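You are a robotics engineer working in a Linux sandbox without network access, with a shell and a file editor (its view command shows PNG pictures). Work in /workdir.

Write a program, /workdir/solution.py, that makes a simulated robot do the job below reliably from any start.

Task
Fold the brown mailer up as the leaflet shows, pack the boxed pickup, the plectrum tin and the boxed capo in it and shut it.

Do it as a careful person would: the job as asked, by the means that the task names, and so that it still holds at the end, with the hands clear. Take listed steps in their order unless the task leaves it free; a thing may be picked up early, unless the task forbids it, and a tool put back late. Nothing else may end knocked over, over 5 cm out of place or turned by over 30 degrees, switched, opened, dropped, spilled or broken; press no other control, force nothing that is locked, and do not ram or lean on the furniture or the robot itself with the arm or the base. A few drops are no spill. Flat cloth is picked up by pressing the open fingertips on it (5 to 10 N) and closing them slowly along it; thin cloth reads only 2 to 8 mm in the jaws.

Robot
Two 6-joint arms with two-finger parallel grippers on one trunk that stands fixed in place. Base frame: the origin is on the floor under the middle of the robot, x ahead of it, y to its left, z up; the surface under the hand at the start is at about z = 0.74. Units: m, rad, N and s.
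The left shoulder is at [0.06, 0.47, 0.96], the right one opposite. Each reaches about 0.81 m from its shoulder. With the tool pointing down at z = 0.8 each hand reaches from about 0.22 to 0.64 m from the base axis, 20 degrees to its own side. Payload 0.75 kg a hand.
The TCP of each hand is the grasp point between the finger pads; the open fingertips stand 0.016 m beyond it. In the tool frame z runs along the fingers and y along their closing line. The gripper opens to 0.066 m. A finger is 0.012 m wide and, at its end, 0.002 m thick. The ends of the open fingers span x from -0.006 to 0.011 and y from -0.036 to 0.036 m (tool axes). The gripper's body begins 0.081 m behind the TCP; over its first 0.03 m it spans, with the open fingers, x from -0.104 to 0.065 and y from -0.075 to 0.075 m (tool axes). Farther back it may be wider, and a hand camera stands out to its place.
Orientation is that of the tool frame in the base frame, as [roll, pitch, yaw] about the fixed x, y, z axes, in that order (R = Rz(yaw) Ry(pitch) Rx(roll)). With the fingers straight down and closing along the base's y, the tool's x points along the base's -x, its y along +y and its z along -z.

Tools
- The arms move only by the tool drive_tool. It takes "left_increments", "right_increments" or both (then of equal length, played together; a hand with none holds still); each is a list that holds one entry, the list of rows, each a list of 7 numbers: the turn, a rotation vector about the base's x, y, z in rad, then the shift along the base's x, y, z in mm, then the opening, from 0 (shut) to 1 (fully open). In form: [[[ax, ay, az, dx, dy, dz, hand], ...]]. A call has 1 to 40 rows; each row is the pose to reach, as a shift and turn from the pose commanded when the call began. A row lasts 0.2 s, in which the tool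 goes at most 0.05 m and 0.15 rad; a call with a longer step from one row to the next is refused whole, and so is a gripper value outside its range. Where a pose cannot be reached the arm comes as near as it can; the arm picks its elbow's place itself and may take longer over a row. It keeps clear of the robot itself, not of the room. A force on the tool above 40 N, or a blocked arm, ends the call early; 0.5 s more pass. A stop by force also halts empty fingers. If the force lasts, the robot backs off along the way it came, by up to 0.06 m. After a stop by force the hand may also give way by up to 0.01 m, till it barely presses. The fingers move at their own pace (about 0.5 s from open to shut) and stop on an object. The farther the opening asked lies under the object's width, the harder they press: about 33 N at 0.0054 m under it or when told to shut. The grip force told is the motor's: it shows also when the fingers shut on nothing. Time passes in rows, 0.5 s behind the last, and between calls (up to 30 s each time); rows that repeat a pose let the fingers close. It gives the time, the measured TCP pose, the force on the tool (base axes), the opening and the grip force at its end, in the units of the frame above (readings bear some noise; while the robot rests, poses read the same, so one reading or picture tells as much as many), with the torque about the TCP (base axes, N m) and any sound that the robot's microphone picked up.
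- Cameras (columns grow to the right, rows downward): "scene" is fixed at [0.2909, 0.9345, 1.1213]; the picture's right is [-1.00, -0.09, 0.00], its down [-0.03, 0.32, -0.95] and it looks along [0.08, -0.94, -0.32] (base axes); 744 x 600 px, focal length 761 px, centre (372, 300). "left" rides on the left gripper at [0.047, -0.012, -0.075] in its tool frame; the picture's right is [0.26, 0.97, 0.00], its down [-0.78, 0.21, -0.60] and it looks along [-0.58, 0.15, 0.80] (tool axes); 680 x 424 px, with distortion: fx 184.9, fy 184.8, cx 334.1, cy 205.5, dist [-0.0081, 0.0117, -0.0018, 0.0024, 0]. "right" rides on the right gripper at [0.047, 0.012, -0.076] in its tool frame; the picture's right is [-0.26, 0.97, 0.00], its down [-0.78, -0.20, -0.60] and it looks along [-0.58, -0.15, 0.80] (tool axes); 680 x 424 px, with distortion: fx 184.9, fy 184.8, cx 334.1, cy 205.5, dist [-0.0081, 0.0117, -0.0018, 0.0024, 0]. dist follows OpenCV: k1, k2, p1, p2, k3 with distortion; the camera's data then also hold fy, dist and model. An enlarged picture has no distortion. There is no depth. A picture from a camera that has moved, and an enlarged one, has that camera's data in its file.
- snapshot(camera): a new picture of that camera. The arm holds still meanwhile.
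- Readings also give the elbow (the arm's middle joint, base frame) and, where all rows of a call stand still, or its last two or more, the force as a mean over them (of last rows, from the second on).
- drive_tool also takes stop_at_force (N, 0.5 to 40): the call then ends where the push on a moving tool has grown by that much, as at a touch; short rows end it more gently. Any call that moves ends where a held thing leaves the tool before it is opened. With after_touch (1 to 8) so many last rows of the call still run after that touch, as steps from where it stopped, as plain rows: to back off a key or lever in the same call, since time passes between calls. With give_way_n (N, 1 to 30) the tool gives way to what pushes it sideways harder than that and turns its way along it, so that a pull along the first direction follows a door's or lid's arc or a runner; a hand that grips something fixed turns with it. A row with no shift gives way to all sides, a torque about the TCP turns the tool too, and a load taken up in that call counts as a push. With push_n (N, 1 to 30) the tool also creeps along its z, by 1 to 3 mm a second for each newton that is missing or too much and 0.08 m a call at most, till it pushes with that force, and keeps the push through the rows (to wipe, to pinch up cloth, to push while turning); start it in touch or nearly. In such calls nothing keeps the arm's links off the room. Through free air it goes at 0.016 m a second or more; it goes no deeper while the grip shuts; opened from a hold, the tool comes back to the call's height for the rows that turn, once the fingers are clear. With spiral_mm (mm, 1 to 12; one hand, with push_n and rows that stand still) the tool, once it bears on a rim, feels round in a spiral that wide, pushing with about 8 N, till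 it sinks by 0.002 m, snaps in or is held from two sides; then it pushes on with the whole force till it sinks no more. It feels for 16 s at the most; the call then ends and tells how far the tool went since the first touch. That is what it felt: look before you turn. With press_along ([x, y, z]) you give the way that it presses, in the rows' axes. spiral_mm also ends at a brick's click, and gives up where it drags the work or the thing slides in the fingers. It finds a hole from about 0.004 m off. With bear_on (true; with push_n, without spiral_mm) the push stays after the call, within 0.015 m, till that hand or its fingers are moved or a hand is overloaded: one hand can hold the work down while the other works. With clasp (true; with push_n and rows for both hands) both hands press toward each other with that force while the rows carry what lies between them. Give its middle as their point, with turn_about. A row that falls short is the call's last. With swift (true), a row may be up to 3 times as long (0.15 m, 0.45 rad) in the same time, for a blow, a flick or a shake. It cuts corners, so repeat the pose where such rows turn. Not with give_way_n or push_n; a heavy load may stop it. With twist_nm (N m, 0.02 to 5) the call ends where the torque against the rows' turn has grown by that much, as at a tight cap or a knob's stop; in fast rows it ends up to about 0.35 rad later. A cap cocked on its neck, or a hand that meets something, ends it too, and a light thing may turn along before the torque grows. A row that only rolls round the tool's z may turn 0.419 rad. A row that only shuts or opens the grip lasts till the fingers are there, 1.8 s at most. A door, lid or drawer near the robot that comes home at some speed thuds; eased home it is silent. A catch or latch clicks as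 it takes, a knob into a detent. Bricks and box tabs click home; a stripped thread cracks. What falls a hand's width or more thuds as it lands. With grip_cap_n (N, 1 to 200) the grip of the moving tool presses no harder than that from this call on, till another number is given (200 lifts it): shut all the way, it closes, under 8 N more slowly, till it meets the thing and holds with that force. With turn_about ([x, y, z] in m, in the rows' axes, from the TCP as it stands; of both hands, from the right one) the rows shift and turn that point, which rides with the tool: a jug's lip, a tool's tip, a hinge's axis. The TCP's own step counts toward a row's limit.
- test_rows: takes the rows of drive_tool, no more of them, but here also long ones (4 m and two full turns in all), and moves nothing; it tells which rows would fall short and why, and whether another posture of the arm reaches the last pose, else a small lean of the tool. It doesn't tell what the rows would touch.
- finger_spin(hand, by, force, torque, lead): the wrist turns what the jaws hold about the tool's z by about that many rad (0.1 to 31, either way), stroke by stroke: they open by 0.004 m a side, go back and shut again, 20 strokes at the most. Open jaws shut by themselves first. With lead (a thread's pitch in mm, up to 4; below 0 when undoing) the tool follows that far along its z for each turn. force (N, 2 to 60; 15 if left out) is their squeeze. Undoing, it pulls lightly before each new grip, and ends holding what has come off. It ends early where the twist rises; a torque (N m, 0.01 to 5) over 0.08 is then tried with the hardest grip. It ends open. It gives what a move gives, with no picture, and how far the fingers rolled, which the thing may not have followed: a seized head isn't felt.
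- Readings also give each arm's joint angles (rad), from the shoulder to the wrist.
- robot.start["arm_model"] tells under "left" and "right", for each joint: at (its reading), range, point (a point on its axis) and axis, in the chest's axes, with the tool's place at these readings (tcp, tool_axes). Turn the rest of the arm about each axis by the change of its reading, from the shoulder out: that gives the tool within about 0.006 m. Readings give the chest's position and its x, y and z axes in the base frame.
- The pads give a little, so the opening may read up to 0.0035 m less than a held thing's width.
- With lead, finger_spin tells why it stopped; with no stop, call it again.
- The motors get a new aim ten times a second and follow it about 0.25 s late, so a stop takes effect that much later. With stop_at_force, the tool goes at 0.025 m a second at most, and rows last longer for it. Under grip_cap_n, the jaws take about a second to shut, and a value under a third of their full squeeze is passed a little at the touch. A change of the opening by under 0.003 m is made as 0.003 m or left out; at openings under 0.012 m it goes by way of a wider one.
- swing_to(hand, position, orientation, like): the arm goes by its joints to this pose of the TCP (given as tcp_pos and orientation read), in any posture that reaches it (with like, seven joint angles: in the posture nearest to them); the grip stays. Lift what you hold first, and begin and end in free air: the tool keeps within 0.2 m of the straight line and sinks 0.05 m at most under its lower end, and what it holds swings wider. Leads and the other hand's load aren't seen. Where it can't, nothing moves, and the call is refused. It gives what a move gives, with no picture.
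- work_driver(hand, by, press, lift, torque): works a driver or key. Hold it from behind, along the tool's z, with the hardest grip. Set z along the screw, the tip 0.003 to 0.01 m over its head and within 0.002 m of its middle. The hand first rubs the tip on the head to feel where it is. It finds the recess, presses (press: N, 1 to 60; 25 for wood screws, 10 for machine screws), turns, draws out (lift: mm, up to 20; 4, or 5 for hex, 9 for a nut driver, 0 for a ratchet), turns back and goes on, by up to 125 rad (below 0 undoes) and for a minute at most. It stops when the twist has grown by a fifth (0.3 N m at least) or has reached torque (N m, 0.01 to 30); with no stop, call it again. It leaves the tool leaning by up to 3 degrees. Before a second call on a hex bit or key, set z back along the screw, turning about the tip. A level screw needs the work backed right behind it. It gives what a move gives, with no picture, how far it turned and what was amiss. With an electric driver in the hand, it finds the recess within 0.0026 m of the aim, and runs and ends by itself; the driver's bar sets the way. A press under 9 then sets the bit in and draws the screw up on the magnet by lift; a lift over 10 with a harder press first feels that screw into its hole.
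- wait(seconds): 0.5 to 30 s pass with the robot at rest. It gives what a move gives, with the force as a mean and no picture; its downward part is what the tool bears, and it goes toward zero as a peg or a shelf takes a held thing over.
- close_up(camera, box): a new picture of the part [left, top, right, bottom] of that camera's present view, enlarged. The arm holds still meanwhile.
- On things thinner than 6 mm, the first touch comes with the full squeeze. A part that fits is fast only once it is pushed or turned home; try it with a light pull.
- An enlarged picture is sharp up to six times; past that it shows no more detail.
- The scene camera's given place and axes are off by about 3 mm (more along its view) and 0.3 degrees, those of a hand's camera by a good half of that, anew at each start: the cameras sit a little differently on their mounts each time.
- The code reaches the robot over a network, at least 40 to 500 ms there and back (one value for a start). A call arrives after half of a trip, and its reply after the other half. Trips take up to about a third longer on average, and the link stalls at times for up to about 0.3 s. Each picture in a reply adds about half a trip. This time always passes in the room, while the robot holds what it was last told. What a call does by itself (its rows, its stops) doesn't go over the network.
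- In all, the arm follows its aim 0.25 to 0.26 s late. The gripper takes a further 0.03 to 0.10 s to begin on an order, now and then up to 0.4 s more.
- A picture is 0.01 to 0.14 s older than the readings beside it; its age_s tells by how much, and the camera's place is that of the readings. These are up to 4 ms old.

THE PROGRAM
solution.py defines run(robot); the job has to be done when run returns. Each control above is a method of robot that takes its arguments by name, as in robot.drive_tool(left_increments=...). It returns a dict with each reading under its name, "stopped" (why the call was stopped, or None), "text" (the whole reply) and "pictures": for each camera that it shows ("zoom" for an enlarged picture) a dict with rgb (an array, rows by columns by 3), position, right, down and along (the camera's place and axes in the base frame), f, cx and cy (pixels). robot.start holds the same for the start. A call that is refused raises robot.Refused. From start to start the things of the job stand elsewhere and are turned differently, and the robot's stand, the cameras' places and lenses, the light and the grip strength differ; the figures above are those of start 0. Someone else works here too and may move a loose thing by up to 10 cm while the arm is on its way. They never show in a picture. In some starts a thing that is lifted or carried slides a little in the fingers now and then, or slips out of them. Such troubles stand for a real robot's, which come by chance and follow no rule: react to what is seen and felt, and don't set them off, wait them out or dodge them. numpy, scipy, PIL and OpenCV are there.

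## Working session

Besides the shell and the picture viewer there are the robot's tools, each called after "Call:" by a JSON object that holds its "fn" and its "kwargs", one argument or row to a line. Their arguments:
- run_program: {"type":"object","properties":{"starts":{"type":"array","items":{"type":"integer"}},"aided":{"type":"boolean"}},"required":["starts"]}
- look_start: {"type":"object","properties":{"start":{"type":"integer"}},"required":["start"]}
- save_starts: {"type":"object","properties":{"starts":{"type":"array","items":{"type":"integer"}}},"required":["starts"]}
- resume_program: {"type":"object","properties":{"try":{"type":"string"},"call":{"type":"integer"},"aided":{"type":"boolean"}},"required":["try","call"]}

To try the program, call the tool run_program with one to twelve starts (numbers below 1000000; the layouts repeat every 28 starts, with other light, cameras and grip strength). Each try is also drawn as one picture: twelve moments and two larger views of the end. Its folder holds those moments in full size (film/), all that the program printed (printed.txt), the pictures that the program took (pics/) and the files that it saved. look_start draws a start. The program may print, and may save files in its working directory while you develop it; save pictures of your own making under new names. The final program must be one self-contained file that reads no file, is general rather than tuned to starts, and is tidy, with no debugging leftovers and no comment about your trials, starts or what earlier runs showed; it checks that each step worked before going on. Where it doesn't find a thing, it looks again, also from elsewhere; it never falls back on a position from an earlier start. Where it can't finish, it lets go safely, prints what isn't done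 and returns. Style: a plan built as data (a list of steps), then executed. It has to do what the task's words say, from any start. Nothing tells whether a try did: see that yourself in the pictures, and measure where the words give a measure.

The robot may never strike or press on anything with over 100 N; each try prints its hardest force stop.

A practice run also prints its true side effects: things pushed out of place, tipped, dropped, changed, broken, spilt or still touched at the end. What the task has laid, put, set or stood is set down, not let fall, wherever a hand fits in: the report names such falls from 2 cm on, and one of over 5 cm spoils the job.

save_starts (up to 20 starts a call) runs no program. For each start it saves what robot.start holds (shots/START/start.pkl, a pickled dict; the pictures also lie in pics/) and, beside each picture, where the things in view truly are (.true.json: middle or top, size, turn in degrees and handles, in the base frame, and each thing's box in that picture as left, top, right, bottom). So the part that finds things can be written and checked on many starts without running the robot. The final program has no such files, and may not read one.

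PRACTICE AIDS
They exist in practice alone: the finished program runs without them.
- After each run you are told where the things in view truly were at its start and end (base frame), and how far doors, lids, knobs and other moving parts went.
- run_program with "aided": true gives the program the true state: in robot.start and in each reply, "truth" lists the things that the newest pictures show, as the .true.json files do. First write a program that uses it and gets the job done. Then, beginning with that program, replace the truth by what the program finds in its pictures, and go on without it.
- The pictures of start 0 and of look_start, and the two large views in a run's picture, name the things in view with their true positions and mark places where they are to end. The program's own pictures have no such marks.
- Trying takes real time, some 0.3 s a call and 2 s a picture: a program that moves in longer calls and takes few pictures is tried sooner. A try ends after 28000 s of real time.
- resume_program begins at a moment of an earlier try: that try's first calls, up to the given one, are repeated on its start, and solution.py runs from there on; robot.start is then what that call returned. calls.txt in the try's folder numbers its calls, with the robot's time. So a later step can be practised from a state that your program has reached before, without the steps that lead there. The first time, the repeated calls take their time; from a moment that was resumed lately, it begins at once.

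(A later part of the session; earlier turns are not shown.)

```bash
cd /workdir; cat src/a_core.py src/b_model.py
```

```text
"""Fold the brown mailer, pack the pickup, the tin and the capo, and shut it.

Lengths are in millimetres, forces in newtons, and angles in degrees except those of joints.
The mailer's own axes are u (towards the lid), v (to the left) and w (up from the table).
"""
import copy
import itertools
from collections import namedtuple

import cv2
import numpy as np
from scipy.spatial.distance import cdist
from scipy.spatial.transform import Rotation

TABLE = 740.0
SIDES = {"left": 1, "right": -1}
OTHER = {"left": "right", "right": "left"}
UP = np.array([0.0, 0.0, 1.0])


class Failed(Exception):
    """A step could not be carried out."""


# ------------------------------------------------------------------ geometry

def vec(*numbers):
    return np.array(numbers, float)


def unit(v):
    return np.asarray(v, float) / np.linalg.norm(v)


def sind(a):
    return np.sin(np.radians(a))


def cosd(a):
    return np.cos(np.radians(a))


def rot_x(a):
    c, s = np.cos(a), np.sin(a)
    return np.array([[1, 0, 0], [0, c, -s], [0, s, c]])


def rot_y(a):
    c, s = np.cos(a), np.sin(a)
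    return np.array([[c, 0, s], [0, 1, 0], [-s, 0, c]])


def rot_z(a):
    c, s = np.cos(a), np.sin(a)
    return np.array([[c, -s, 0], [s, c, 0], [0, 0, 1]])


def rot_exp(v):
    return cv2.Rodrigues(np.asarray(v, float))[0]


def rot_log(matrix):
    return Rotation.from_matrix(matrix).as_rotvec()


def attitude(azimuth, lean, closing):
    """Tool axes of a hand that leans towards an azimuth, its jaws closing along another one."""
    z = -vec(cosd(azimuth) * sind(lean), sind(azimuth) * sind(lean), cosd(lean))
    x = unit(np.cross(vec(cosd(closing), sind(closing), 0), z))
    return np.stack([x, np.cross(z, x), z], axis=1)


# ------------------------------------------------------------------ the arms

JAWS = 66.0
TIP = vec(3.5, 0, 16)
STIFFNESS = vec(50, 265, 227, 78, 37, 10.4) * 1e3
SAG = vec(0, 3.0, 1.6, 14, 8, 0) * 1e-6
FRICTION = vec(2.2, 4.0, 4.5, 2.0, 2.5, 2.0) * 1e-3
FRICTION_PER_LOAD = vec(0, 1.2, 0.4, 0, 0, 0) * 1e-6
HAND_IN_LINK = np.array([[0, 0, 1.0], [0, 1, 0], [-1, 0, 0]])
REAL_JOINTS = [0, 1, 3, 4, 5, 6]

# A place for the point between the fingertips, with the opening and the force to press with.
Way = namedtuple("Way", "pos rot gap force", defaults=(0.0, np.zeros(3)))


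class Arm:
    """Kinematics of one arm, its calibration, and what it has last been told."""

    def __init__(self, name, start):
        model = start["arm_model"][name]
        points = np.array(model["point"]) * 1000
        self.name = name
        self.sign = vec(-1, 1, 1, -1, 1, -1) if name == "left" else np.ones(6)
        self.shoulder = np.array(start["chest position"]) * 1000 + points[1]
        upper = points[3] - points[1]
        self.upper = np.linalg.norm(upper)
        self.fore = np.linalg.norm(points[5] - points[3])
        self.hand = np.linalg.norm(np.array(model["tcp"]) * 1000 - points[5])
        outward = np.cross(model["axis"][1], UP)
        self.crook = np.arctan2(upper @ outward, upper[2]) - model["at"][1]
        self.limits = np.array(model["range"])[REAL_JOINTS].T + [[0.06], [-0.06]]
        self.offset = np.zeros(6)
        self.camera_shift = np.zeros(3)
        self.bias = np.zeros(6)
        self.sliding = np.zeros(6)
        self.read(start)
        self.way = Way(*self.tip(), JAWS)
        self.halt()

    def halt(self):
        """Take the place where the arm stands as the one that it is aiming at."""
        self.goal, self.sent = self.joints, self.chain(self.joints)[:2]
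        self.way = Way(*self.tip(), self.way.gap)

    def read(self, reply):
        self.joints = np.array(reply[self.name + "_joint angles"])[REAL_JOINTS] * self.sign
        self.gap = reply[self.name + "_finger_gap"] * 1000

    def chain(self, q):
        """TCP, tool axes, joint axes and joint points at the joint angles q."""
        waist = rot_z(q[0])
        elbow = self.shoulder + waist @ rot_y(q[1] + self.crook)[:, 2] * self.upper
        fore = waist @ rot_y(q[1] + q[2] - np.pi / 2)
        wrist = elbow + fore[:, 0] * self.fore
        rolled = fore @ rot_x(q[3])
        bent = rolled @ rot_y(q[4])
        rot = bent @ rot_x(q[5]) @ HAND_IN_LINK
        axes = np.array([UP, waist[:, 1], waist[:, 1], fore[:, 0], rolled[:, 1], bent[:, 0]])
        points = np.array([self.shoulder, self.shoulder, elbow, wrist, wrist, wrist])
        return wrist + rot[:, 2] * self.hand, rot, axes, points

    def tip(self, q=None):
        """True pose of the point between the fingertips at motor angles q (the present ones)."""
        pos, rot = self.chain((self.joints if q is None else q) + self.offset)[:2]
        return pos + rot @ TIP, rot

    def radius(self, pos):
        return np.linalg.norm((pos - self.shoulder)[:2])

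    def solve(self, way, bent=1):
        """Motor angles for a way point with the wrist bent one way or the other, or None."""
        reach = way.pos - way.rot @ (TIP + UP * self.hand) - self.shoulder
        radius = np.hypot(reach[0], reach[1])
        cosine = (reach @ reach - self.upper ** 2 - self.fore ** 2) / (2 * self.upper * self.fore)
        if abs(cosine) > 0.992:
            return None
        bend = np.arccos(cosine)
        waist = np.arctan2(reach[1], reach[0])
        lift = (np.arctan2(radius, reach[2]) - self.crook
                - np.arctan2(self.fore * np.sin(bend), self.upper + self.fore * cosine))
        elbow = bend + self.crook
        m = (rot_z(waist) @ rot_y(lift + elbow - np.pi / 2)).T @ way.rot @ HAND_IN_LINK.T
        roll, spin = np.arctan2(bent * vec(m[1, 0], m[0, 1]), bent * vec(-m[2, 0], m[0, 2]))
        pitch = bent * np.arccos(np.clip(m[0, 0], -1, 1))
        q = vec(waist, lift, elbow, roll, pitch, spin) - self.offset
        within = np.all(q > self.limits[0]) and np.all(q < self.limits[1])
        return q if within and abs(pitch) > 0.15 else None

    def aim(self, q, force):
        """Angles to command so that the soft joints come to rest at q, pressing with force."""
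        pos, rot, axes, points = self.chain(q)
        masses = ((7.85, (points[1] + points[2]) / 2, 2), (7.35, (points[2] + points[3]) / 2, 3),
                  (8.8, points[3] + rot @ vec(-8, 0, 85), 6))
        weight = np.zeros(6)
        for newtons, centre, carriers in masses:
            weight[:carriers] -= (newtons * np.cross(axes, centre - points)[:, 2])[:carriers]
        pressing = np.cross(axes, pos + rot @ TIP - points) @ force
        friction = FRICTION + FRICTION_PER_LOAD * np.abs(weight)
        return q + self.bias - SAG * weight + friction * self.sliding + pressing / STIFFNESS

    def cartesian(self, ways, speed, turn, start=None, least=1):
        """Stations (angles, way) a fifth of a second apart on straight lines through ways."""
        stations, (q, last) = [], start or (self.goal, self.way)
        for way in ways:
            spin = rot_log(way.rot @ last.rot.T)
            count = int(np.ceil(max(np.linalg.norm(way.pos - last.pos) / (speed / 5),
                                    np.degrees(np.linalg.norm(spin)) / (turn / 5),
                                    np.linalg.norm(way.force - last.force) / 2.5,
                                    abs(way.gap - last.gap) / (speed / 3), least)))
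            for t in np.arange(1, count + 1) / count:
                between = Way(last.pos + t * (way.pos - last.pos), rot_exp(t * spin) @ last.rot,
                              last.gap + t * (way.gap - last.gap),
                              last.force + t * (way.force - last.force))
                before, q = q, self.solve(between, np.sign(q[4]))
                if q is None or np.abs(q - before).max() > 1.5:
                    raise Failed(f"the {self.name} hand cannot reach {between.pos.round()}")
                stations.append((q, between))
            last = way
        return stations

    def jointwise(self, postures, gap):
        """Stations on straight lines in joint space through postures."""
        stations, last = [], self.goal
        for q in postures:
            poses = [self.tip(last + t * (q - last)) for t in np.linspace(0, 1, 7)]
            count = int(np.ceil(max(max(np.linalg.norm(b[0] - a[0]) / 38,
                                        np.linalg.norm(rot_log(b[1] @ a[1].T)) / 0.13)
                                    for a, b in zip(poses, poses[1:])) * 6 + 1e-6))
            count = max(count, int(np.abs(q - last).max() / 0.2) + 1)
            for t in np.arange(1, count + 1) / count:
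                between = last + t * (q - last)
                stations.append((between, Way(*self.tip(between), gap)))
            last = q
        return stations

    def commands(self, stations):
        """TCP poses and openings to send for stations, each within a row's reach of the last."""
        poses, (pos, rot) = [], self.sent
        for q, way in stations:
            self.sliding = np.clip(self.sliding + (q - self.goal) / 0.003, -1, 1)
            self.goal, self.way = q, way
            new_pos, new_rot = self.chain(self.aim(q, way.force))[:2]
            spin = rot_log(new_rot @ rot.T)
            count = int(max(np.linalg.norm(new_pos - pos) / 49, np.linalg.norm(spin) / 0.147)) + 1
            poses += [(pos + t * (new_pos - pos), rot_exp(t * spin) @ rot, way.gap)
                      for t in np.arange(1, count + 1) / count]
            pos, rot = new_pos, new_rot
        return poses


class Rig:
    """Both arms behind the robot's controls."""

    def __init__(self, robot):
        self.robot = robot
        self.arms = {name: Arm(name, robot.start) for name in SIDES}
        self.reply = robot.start

    def take(self, reply):
        self.reply = reply
        for arm in self.arms.values():
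            arm.read(reply)

    def swing(self, name, q):
        """Go to a posture by an absolute command, which tells what the arm is aiming at."""
        arm = self.arms[name]
        arm.sliding, arm.bias = np.sign(q - arm.joints), np.zeros(6)
        arm.sent = arm.chain(arm.aim(q, np.zeros(3)))[:2]
        self.take(self.robot.swing_to(
            hand=name, position=(arm.sent[0] / 1000).tolist(),
            orientation=Rotation.from_matrix(arm.sent[1]).as_euler("xyz").tolist(),
            like=np.insert(q * arm.sign, 2, 0).tolist()))
        arm.goal, arm.way = q, Way(*arm.tip(q), arm.way.gap)

    def play(self, stations, rest=1, **options):
        """Send the stations of one or both arms, then stand still for some rows."""
        poses = {name: self.arms[name].commands(part) for name, part in stations.items()}
        total = max(map(len, poses.values())) + rest
        for first in range(0, total, 40):
            rows = {}
            for name, part in poses.items():
                arm = self.arms[name]
                chunk = [part[min(i, len(part) - 1)] for i in range(first, min(first + 40, total))]
                rows[name + "_increments"] = [[
                    [*rot_log(rot @ arm.sent[1].T).tolist(), *(pos - arm.sent[0]).tolist(),
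                     float(np.clip(gap / JAWS, 0, 1))] for pos, rot, gap in chunk]]
                arm.sent = chunk[-1][:2]
            self.take(self.robot.drive_tool(**rows, **options))
            if self.reply["stopped"]:
                for name in poses:
                    self.arms[name].halt()
                raise Failed(self.reply["stopped"])
        for name in poses:
            if np.abs(self.arms[name].goal - self.arms[name].joints).max() > 0.35:
                self.swing(name, self.arms[name].joints)
                raise Failed(f"the {name} arm did not get where it was sent")

    def follow(self, name, ways, speed=60, turn=35, **options):
        self.play({name: self.arms[name].cartesian(ways, speed, turn)}, **options)

    def trim(self, name):
        """With the hand in free air: take out what is left of the joints' tracking error."""
        arm = self.arms[name]
        if np.abs(arm.goal - arm.joints).max() > 0.1:
            raise Failed(f"something is in the way of the {name} arm")
        if np.linalg.norm(arm.tip()[0] - arm.way.pos) > 1.2:
            goal, way = arm.goal, arm.way
            arm.bias = arm.bias + goal - arm.joints
            arm.goal = arm.joints
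            self.play({name: [(goal, way)]})


# ------------------------------------------------------------------ the mailer

CARD = 2.6
Panel = namedtuple("Panel", "parent pivot axis outline")


def make_panels():
    """The die-cut blank: each panel's outline and crease, as it lies flat."""
    def mirrored(points):
        return [(u, -v) for u, v in reversed(points)]

    def whole(half):
        return half + mirrored(half)

    panels = {
        "base": (None, (0, 0), (0, 0), whole([(61.5, 98.2), (-61.5, 98.2)])),
        "front": ("base", (-61.5, 0), (0, 1),
                  whole([(-61.5, 94.8), (-132.2, 94.8), (-132.2, 10.5), (-123, 5)])),
        "back": ("base", (61.5, 0), (0, -1), whole([(132.4, 94.8), (61.5, 94.8)])),
        "lid": ("back", (132.4, 0), (0, -1), whole([(252, 86.8), (132.4, 86.8)])),
        "tuck": ("lid", (252, 0), (0, -1),
                 whole([(315.9, 60), (313, 71), (305, 79), (294, 81.8), (252, 81.8)])),
    }
    ear = [(65, 94.8), (130, 94.8), (128.2, 126), (114.9, 151.2), (67, 151.2), (65, 147)]
    wing = [(135, 86.8), (245, 86.8), (223.2, 147.7), (185.4, 147.7), (170, 138.5), (157, 127.5),
            (143, 111), (137, 98)]
    for side, s in SIDES.items():
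        for name, parent, crease, outline in (
                ("front ear", "front", 94.8, [(-u, v) for u, v in reversed(ear)]),
                ("back ear", "back", 94.8, ear),
                ("wing", "lid", 86.8, wing),
                ("outer", "base", 98.2, [(-63, 98.2), (63, 98.2), (63, 169.4), (-63, 169.4)]),
                ("top", side + " outer", 169.4,
                 [(-59, 169.4), (59, 169.4), (59, 176.3), (-59, 176.3)]),
                ("inner", side + " top", 176.3,
                 [(-59, 176.3), (59, 176.3), (55.7, 243.3), (-55.7, 243.3)])):
            panels[f"{side} {name}"] = (parent, (0, s * crease), (s, 0),
                                        outline if s > 0 else mirrored(outline))
    return {name: Panel(parent, vec(*pivot, 0), vec(*axis, 0), np.array(outline, float))
            for name, (parent, pivot, axis, outline) in panels.items()}


PANELS = make_panels()
NAMES = list(PANELS)
CREASES = NAMES[1:]


class Mailer(dict):
    """The mailer's place on the table (x, y, yaw) and the angle of each crease."""

    def but(self, changes):
        return Mailer({**self, **changes})

    def moved(self, place, share=1.0):
        """The mailer when it has gone a share of the way to another place."""
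        return self.but({key: self[key] + share * (goal - self[key])
                         for key, goal in zip(("x", "y", "yaw"), place)})

    @property
    def rot(self):
        return rot_z(np.radians(self["yaw"]))

    def point(self, *uvw):
        return vec(self["x"], self["y"], TABLE) + self.rot @ vec(*uvw)

    def local(self, pos):
        return (pos - self.point(0, 0, 0)) @ self.rot

    def frames(self):
        """For each panel, the rotation and shift that carry its flat outline to where it is."""
        frames = {"base": (self.rot, self.point(0, 0, CARD / 2))}
        for name in CREASES:
            panel = PANELS[name]
            rot, pos = frames[panel.parent]
            turned = rot @ rot_exp(panel.axis * np.radians(self[name]))
            frames[name] = (turned, pos + (rot - turned) @ panel.pivot)
        return (np.array([frames[name][0] for name in NAMES]),
                np.array([frames[name][1] for name in NAMES]))

    def on(self, name, u, v, height=0.0):
        """Where the point (u, v) of the flat blank is now, taken as part of a panel."""
        rots, shifts = self.frames()
        return rots[NAMES.index(name)] @ vec(u, v, height) + shifts[NAMES.index(name)]


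def flat_mailer(x, y, yaw):
    return Mailer(dict.fromkeys(CREASES, 0.0), x=x, y=y, yaw=yaw)
```

```bash
cd /workdir; cat src/d_room.py src/f_job.py src/g_stroke.py
```

```text
# ------------------------------------------------------------------ keeping clear

PARKED = vec(0, -0.3, 1.3, 0, 1.9, 0)
REARED = {1: vec(0, -0.1, 1.9, 0, 0.8, 0), -1: vec(0, 0.1, 1.7, 0, -0.7, 0)}
Block = namedtuple("Block", "rot centre half")
FURNITURE = [Block(np.eye(3), vec(400, 0, TABLE - 100), vec(900, 1200, 100)),
             Block(np.eye(3), vec(-20, 0, 633), vec(200, 1200, 200)),
             Block(rot_y(0.35), vec(780, 120, 830), vec(90, 420, 190))]

# Balls (x, y, z, radius; tool axes) that enclose the gripper's body and one finger when shut.
BODY_BALLS = np.array([(0, y, -90, 25) for y in (-60, -20, 20, 60)]
                      + [(48, 0, -84, 24), (-45, 0, -110, 24), (-89, 0, -117, 36),
                         (-8, 0, -130, 36), (-4, 0, -185, 42)], float)
FINGER_BALLS = np.array([(3, 1, 11, 5), (2, 4, 0, 8), (-4, 8, -14, 9), (7, 8, -14, 8),
                         (-10, 12, -32, 11), (8, 12, -32, 11), (-14, 16, -52, 14),
                         (13, 16, -52, 14), (-1, 16, -70, 17)], float)
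PANEL_LOW = np.array([(*panel.outline.min(axis=0), -CARD / 2) for panel in PANELS.values()])
PANEL_HIGH = np.array([(*panel.outline.max(axis=0), CARD / 2) for panel in PANELS.values()])


def balls(arm, q, gap):
    """Rows (x, y, z, radius) of balls around the fingers (first), the hand and the arm."""
    pos, rot, _, points = arm.chain(q + arm.offset)
    finger = FINGER_BALLS + vec(0, gap / 2, 0, 0)
    hand = np.concatenate([finger, finger * vec(1, -1, 1, 1), BODY_BALLS])
    t = np.linspace(0, 1, 6)[:, None]
    links = [points[3] + t * (points[2] - points[3]), points[2] + t * (points[1] - points[2])]
    return np.column_stack([np.concatenate([pos + hand[:, :3] @ rot.T] + links),
                            np.concatenate([hand[:, 3], np.full(12, 42.0)])])


def stack(blocks):
    return Block(*map(np.array, zip(*blocks)))


def from_blocks(spheres, blocks):
    """For each ball, its distance from the nearest of some stacked blocks."""
    local = np.abs((spheres[None, :, :3] - blocks.centre[:, None]) @ blocks.rot)
    return (np.linalg.norm(np.maximum(local - blocks.half[:, None], 0), axis=2).min(axis=0)
            - spheres[:, 3])


def from_balls(spheres, others):
    return (cdist(spheres[:, :3], others[:, :3]) - others[:, 3]).min(axis=1) - spheres[:, 3] - 10


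def panel_blocks(mailer):
    rots, shifts = mailer.frames()
    centres = carry((rots, shifts), np.arange(len(NAMES)), (PANEL_LOW + PANEL_HIGH) / 2)
    return list(map(Block, rots, centres, (PANEL_HIGH - PANEL_LOW) / 2))


class Room:
    """What one arm has to keep clear of: blocks, and the other arm where it stands."""

    def __init__(self, arm, other, blocks):
        self.arm, self.blocks = arm, stack(blocks)
        self.other = balls(other, other.goal, other.way.gap)

    def clearance(self, q, gap):
        spheres = balls(self.arm, q, gap)
        return min(from_blocks(spheres, self.blocks).min(), from_balls(spheres, self.other).min())

    def passable(self, a, b, gap, margin):
        """Whether the straight way from one posture to another keeps a margin all along."""
        length, t = np.abs(b - a) @ vec(650, 650, 520, 240, 240, 110) + 1, 0.0
        ends = [min(self.clearance(q, gap) - 2, margin) for q in (a, b)]
        while t < 1:
            needed = min(margin, ends[0] + t * length / 8, ends[1] + (1 - t) * length / 8)
            spare = self.clearance(a + t * (b - a), gap) - needed
            if spare < 0:
                return False
            t += max(spare, 12) / length
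        return True

    def nearby(self, q, target, random):
        """A posture at random near another: with the hand drawn up and in, or towards a target."""
        if random.random() < 0.5:
            pos, rot = self.arm.tip(q)
            away = unit(self.arm.shoulder - pos) + UP * 0.7 - rot[:, 2] * 0.5
            step = random.normal(away, 0.7) * random.uniform(15, 90)
            return self.arm.solve(Way(pos + step, rot), np.sign(q[4]))
        step = random.normal(vec(0, -0.5, 0, 0, 0, 0), 1) * random.uniform(0.05, 0.35)
        return np.clip(q + (target - q) * random.random() * 0.7 + step, *self.arm.limits)

    def route(self, start, goal, gap, margin=22):
        """Postures that lead from one posture to another."""
        if self.passable(start, goal, gap, margin):
            return [goal]
        random, trees = np.random.default_rng(0), ([[start]], [[goal]])
        for attempt in range(1500):
            grown, facing = trees[attempt % 2], trees[1 - attempt % 2]
            branch = grown[random.integers(len(grown)) if random.random() < 0.5 else 0]
            q = self.nearby(branch[-1], facing[0][0], random)
            if (q is None or q[4] * np.sign(goal[4]) < 0.25 or abs(q[0]) > 1.45
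                    or self.clearance(q, gap) < min(margin, self.clearance(branch[-1], gap)) + 5
                    or not self.passable(branch[-1], q, gap, margin)):
                continue
            grown.append(branch + [q])
            for other in sorted(facing, key=lambda path: np.abs(path[-1] - q).sum())[:2]:
                if self.passable(q, other[-1], gap, margin):
                    path = grown[-1] + other[::-1]
                    return self.tightened(path[::-1] if attempt % 2 else path, gap, margin)[1:]
        raise Failed(f"no free way for the {self.arm.name} arm")

    def tightened(self, path, gap, margin):
        """A path with its needless corners left out and the others drawn in."""
        for _ in range(3):
            for i in range(len(path) - 2, 0, -1):
                before, corner, after = path[i - 1:i + 2]
                if self.passable(before, after, gap, margin):
                    del path[i]
                    continue
                for share in (0.6, 0.3):
                    q = corner + share * ((before + after) / 2 - corner)
                    if (self.clearance(q, gap) > margin + 5 and self.passable(before, q, gap, margin)
                            and self.passable(q, after, gap, margin)):
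                        path[i] = q
                        break
        return path
# ------------------------------------------------------------------ moving and looking

PLACE = {"x": 30.0, "y": 30.0, "yaw": 10.0}


class Job:
    """The robot, and what it knows of the things on the table."""

    def __init__(self, robot):
        self.robot, self.rig = robot, Rig(robot)
        self.arms = self.rig.arms
        self.cameras = {name: View(robot.start["pictures"][name], arm)
                        for name, arm in self.arms.items()}
        self.random = np.random.default_rng(1)
        self.mailer = None
        self.things = {}

    def room(self, name):
        blocks = FURNITURE + list(self.things.values())
        if self.mailer:
            blocks += panel_blocks(self.mailer)
        return Room(self.arms[name], self.arms[OTHER[name]], blocks)

    def travel(self, name, q, gap=JAWS, rest=2):
        arm = self.arms[name]
        if arm.goal[4] * q[4] < 0:
            self.travel(name, REARED[np.sign(arm.goal[4])], arm.way.gap, rest=0)
            self.rig.swing(name, REARED[np.sign(q[4])])
        route = self.room(name).route(arm.goal, q, max(gap, arm.way.gap))
        arm.bias = np.zeros(6)
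        self.rig.play({name: arm.jointwise(route, gap)}, rest)

    def park(self, name):
        if np.abs(self.arms[name].goal - PARKED).max() > 0.01:
            self.travel(name, PARKED, rest=0)

    def snap(self, name):
        return View(self.robot.snapshot(camera=name)["pictures"][name], self.arms[name])

    def view_from(self, name, q):
        self.travel(name, q, rest=3)
        return self.snap(name)

    def viewpoints(self, name, target, distances, scatter, count):
        """Free postures in which a hand's camera faces a target."""
        arm, room, found = self.arms[name], self.room(name), []
        for _ in range(count * 25):
            azimuth, closing = self.random.uniform(0, 360, 2)
            rot = attitude(azimuth, self.random.uniform(0, 50), closing)
            eye = (target + self.random.normal(0, scatter, 3) * vec(1, 1, 0)
                   - rot[:, 2] * self.random.uniform(*distances))
            q = arm.solve(Way(eye + rot @ (TIP - self.cameras[name].mount[0]), rot))
            if (q is not None and q[4] > 0.4 and abs(q[3]) < 1.7 and abs(q[5]) < 2.8
                    and q[2] > 0.5 and room.clearance(q, JAWS) > 40):
                found.append(q)
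                if len(found) == count:
                    break
        return found

    def overview(self, name, x, y):
        side = SIDES[name]
        return self.view_from(name, self.arms[name].solve(
            Way(vec(x, y, 990), attitude(90 * side, 20, 90))))


def park_both(job):
    for name in SIDES:
        job.rig.swing(name, PARKED)


def survey(job):
    """Find the flat blank, and learn from views of it where both hands truly are."""
    views = [job.overview("left", 300, 200)]
    score, job.mailer = find_blank(views)
    if score < 0.45:
        raise Failed("the mailer is not in view")
    arms = list(job.arms.values())
    job.mailer = fit(views, job.mailer, PLACE, (24, 18, 14, 10, 7, 5), arms)
    for name, side in SIDES.items():
        options = [q for q in job.viewpoints(name, job.mailer.point(40, 40 * side - 20, 0),
                                             (180, 280), 50, 90)
                   if job.cameras[name].imagined(q).edges(job.mailer)[3].sum() > 170]
        taken = [max(options, key=lambda q: job.arms[name].tip(q)[0][2])]
        while len(taken) < 8:
            taken.append(max(options, key=lambda q: min(
                np.linalg.norm((q - other) * vec(2, 2, 2, 1.3, 1.3, 0.6)) for other in taken)))
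        while taken:
            q = taken.pop(0)
            views.append(job.view_from(name, q))
            job.arms[name].camera_shift = camera_shift([v for v in views if v.arm.name == name])
            job.mailer = fit(views, job.mailer, PLACE, (24, 16, 10, 6, 4, 3), arms)
            taken.sort(key=lambda other: np.abs(other - q).max())
        job.park(name)
    for arm in arms:
        arm.way = Way(*arm.tip(arm.goal), JAWS)
    good, total = agreement(views, job.mailer)
    if good < 0.75 * total:
        raise Failed("the views of the blank do not agree")
# ------------------------------------------------------------------ strokes

# One moment of a stroke: the hand's way point, and the mailer as it should then be.
Moment = namedtuple("Moment", "way mailer")
HALF_ROLL = np.diag([-1.0, -1.0, 1.0])
STIFF = 335  # nearer than this to its shoulder, an arm is too stiff to press gently


def at(mailer, place, rot, gap=0.0, finger=0, force=(0, 0, 0)):
    """A moment with the fingertips, or that of one finger, at a place; all in the mailer's axes."""
    rot = mailer.rot @ rot
    pos = mailer.point(*place) - rot[:, 1] * finger * gap / 2
    return Moment(Way(pos, rot, gap, mailer.rot @ vec(*force)), mailer)


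def about_u(angle):
    return rot_x(np.radians(angle))


def about_v(angle):
    return rot_y(np.radians(angle))


def about_w(angle):
    return rot_z(np.radians(angle))


Choice = namedtuple("Choice", "score name stroke start swept")


def rate(job, name, stroke, bent, others):
    """A stroke with the room (mm) that an arm has all along it, or None if there is none."""
    arm, postures = job.arms[name], []
    for moment in stroke:
        q = arm.solve(moment.way, bent)
        if q is None or (postures and np.abs(q - postures[-1]).max() > 1.3):
            return None
        postures.append(q)
    postures = np.array(postures)
    worst = 120 * min((postures - arm.limits[0]).min(), (arm.limits[1] - postures).min(),
                      (postures[:, 2].min() - arm.crook - 0.13) * 0.6,
                      (np.abs(postures[:, 4]).min() - 0.2) * 0.6)
    around, swept = stack(FURNITURE[1:] + list(job.things.values())), []
    for q, (way, mailer) in zip(postures, stroke):
        spheres = balls(arm, q, way.gap)
        below = stack(FURNITURE[:1] + panel_blocks(mailer))
        worst = min(worst, from_blocks(spheres, around).min() + 5, from_balls(spheres, others).min(),
                    from_blocks(spheres[2 * len(FINGER_BALLS):], below).min() + 5)
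        if worst < 0:
            return None
        swept.append(spheres)
    return Choice(worst, name, stroke, postures[0], np.concatenate(swept))


def choices(job, name, strokes, others=None, ample=15, dislike=0.3, enough=14):
    """The strokes that an arm has room for, best first; earlier ones are preferred."""
    other = job.arms[OTHER[name]]
    others = balls(other, other.goal, other.way.gap) if others is None else others
    found = []
    for rank, stroke in enumerate(strokes):
        rolled = [Moment(way._replace(rot=way.rot @ HALF_ROLL), mailer) for way, mailer in stroke]
        for option, bent in itertools.product((stroke, rolled), (1, -1)):
            choice = rate(job, name, option, bent, others)
            if choice:
                twist = abs(choice.start[5]) / 3 + max(abs(choice.start[3]) - 2, 0) + 3 * (1 - bent)
                found.append(choice._replace(score=min(choice.score, ample) - dislike * rank - twist))
        if found and max(choice.score for choice in found) > enough - dislike * rank:
            break
    return sorted(found, key=lambda choice: -choice.score)


def best_choice(job, name, strokes, *wishes):
    for choice in choices(job, name, strokes, *wishes):
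        return choice
    raise Failed(f"no room for the {name} hand")


def get_ready(job, choice):
    job.travel(choice.name, choice.start, choice.stroke[0].way.gap)
    job.rig.trim(choice.name)


def carry_on(job, name, moments, speed=50, **options):
    """Follow moments of a stroke; if the other hand holds the mailer, it braces against them."""
    other = job.arms[OTHER[name]]
    stations = {name: job.arms[name].cartesian([moment.way for moment in moments], speed, 35)}
    if other.way.force[2] < 0:
        yielding = rot_z(other.goal[0])[:, 1]
        stations[other.name] = [
            (other.goal, other.way._replace(
                force=UP * other.way.force[2] - 0.75 * yielding * (yielding @ way.force)))
            for _, way in stations[name]]
    job.rig.play(stations, **options)
    job.mailer = moments[-1].mailer


def perform(job, name, strokes, speed=50, upto=None):
    """Make the best of some strokes, or its first moments; returns the moments that are left."""
    choice = best_choice(job, name, strokes)
    get_ready(job, choice)
    carry_on(job, name, choice.stroke[1:upto], speed)
    return choice.stroke[upto:] if upto else []


def holds(mailer, name, places, press, later):
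    """Ways to press the mailer down at one of some places, while it takes some later shapes."""
    shoulder = vec(60, 470 * SIDES[name], 0)
    for (u, v), lean, turn, across in itertools.product(
            places, (30, 42, 15, 52), (0, -25, 25, -50, 50), (1, 0)):
        back = shoulder - mailer.point(u, v, 0)
        azimuth = np.degrees(np.arctan2(back[1], back[0])) - mailer["yaw"] + turn
        rot = attitude(azimuth, lean, azimuth + 90 * across)
        level = CARD + 5 * sind(lean) * across
        moments = [at(mailer, (u, v, level + height), rot, 24.0 * across, force=(0, 0, -force))
                   for height, force in ((25, 0), (0, 0), (0, press))]
        yield moments + [Moment(moments[-1].way, shape) for shape in later]


def best_hold(job, name, options, tasks):
    """The way of holding the mailer that leaves the other hand most room for its coming strokes."""
    parked = balls(job.arms[name], PARKED, JAWS)
    works = [choices(job, OTHER[name], strokes, parked, enough=99) for strokes in tasks]
    best = Choice(-99, *[None] * 4)
    for rank, option in enumerate(options if all(works) else []):
        for hold in choices(job, name, [option]):
            standing = hold.swept[-len(parked):]
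            score = min(max(min(work.score, from_balls(standing, work.swept).min()) for work in task)
                        for task in works)
            score = min(score, hold.score + 3) - 0.03 * rank if score > 0 else -99
            best = max(best, hold._replace(score=score), key=lambda choice: choice.score)
        if best.score > 9:
            break
    if best.stroke is None:
        raise Failed(f"no room for the {name} hand to hold the mailer")
    return best


def take_hold(job, name, places, press, *tasks):
    """Press the mailer down while the other hand works on it."""
    shapes = [moment.mailer for strokes in tasks for moment in strokes[0][::-3]]
    hold = best_hold(job, name, holds(job.mailer, name, places, press, shapes), tasks)
    get_ready(job, hold)
    carry_on(job, name, hold.stroke[1:3])
    job.arms[name].sliding *= 0.3


def let_go(job, name, rise=30):
    """Ease off, and draw the hand back along its fingers."""
    way = job.arms[name].way._replace(force=np.zeros(3))
    job.rig.follow(name, [way, way._replace(pos=way.pos - way.rot[:, 2] * rise)], rest=0)


def drags(name, paths, gap, closings, press):
    """Ways to press on a thing and draw it along; a path lists points with the mailer's shapes."""
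    shoulder = vec(60, 470 * SIDES[name], 0)
    for path, lean, closing in itertools.product(paths, (20, 8, 32, 45), closings):
        points = np.array([point for point, _ in path])
        back = shoulder - points.mean(axis=0)
        azimuth = np.degrees(np.arctan2(back[1], back[0]))
        rot = attitude(azimuth, lean, azimuth + 90 if closing is None else closing)
        rise = UP * (5 * abs(rot[2, 0]) - 1)
        pull = unit(points[-1] - points[0] + UP * 1e-6) * 0.3 * press - UP * press
        (first, before), (last, after) = path[0], path[-1]
        yield ([Moment(Way(first + rise + UP * 35, rot, gap), before),
                Moment(Way(first + rise, rot, gap), before),
                Moment(Way(first + rise, rot, gap, -UP * press), before)]
               + [Moment(Way(point + rise, rot, gap, pull), shape) for point, shape in path]
               + [Moment(Way(last + rise, rot, gap), after),
                  Moment(Way(last + rise + UP * 35, rot, gap), after)])


def in_step(job, strokes, speed):
    """Both hands follow their strokes, passing each moment together."""
    stations = {name: [] for name in strokes}
    for moments in zip(*strokes.values()):
        ends = {name: stations[name][-1] if stations[name] else None for name in strokes}
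        count = max(len(job.arms[name].cartesian([moment.way], speed, 35, ends[name]))
                    for name, moment in zip(strokes, moments))
        for name, moment in zip(strokes, moments):
            stations[name] += job.arms[name].cartesian([moment.way], speed, 35, ends[name], count)
    job.rig.play(stations)
    job.mailer = moments[0].mailer


def slide_mailer(job, x, y, yaw):
    """Press on the mailer with both hands and slide it to another place."""
    m = job.mailer
    shapes = [m.but({key: m[key] + t * (goal - m[key]) for key, goal in zip(PLACE, (x, y, yaw))})
              for t in np.linspace(0, 1, 5)]
    strokes, others = {}, balls(job.arms["left"], PARKED, JAWS)
    for name, places in (("right", (-135, -205, -60)), ("left", (135, 60, 205, 0))):
        paths = [[(shape.point(0, v, CARD), shape) for shape in shapes] for v in places
                 if min(job.arms[name].radius(shape.point(0, v, 0)) for shape in shapes) > STIFF]
        for choice in choices(job, name, drags(name, paths, 0.0, [None], 6), others)[:1]:
            get_ready(job, choice)
            strokes[name] = choice.stroke[1:]
            others = choice.swept[:3 * len(choice.swept) // len(choice.stroke)]
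    if not strokes:
        raise Failed("no room to slide the mailer")
    in_step(job, strokes, 45)


def slide_board(job, x, y):
    """Press on the board between the goods and slide it to another place."""
    rot, centre, half = job.things["board"]
    step = vec(x, y, centre[2]) - centre
    paths = [[(centre + rot @ vec(across, along, half[2]) + t * step, job.mailer) for t in (0, 1)]
             for along, across in ((39, 0), (-39, 0), (0, 48), (0, -48), (20, 45), (-20, -45))]
    heading = np.degrees(np.arctan2(rot[1, 1], rot[0, 1]))
    perform(job, "right", drags("right", paths, 0.0, [heading], 8))
    job.things = {name: block._replace(centre=block.centre + step)
                  for name, block in job.things.items()}
```

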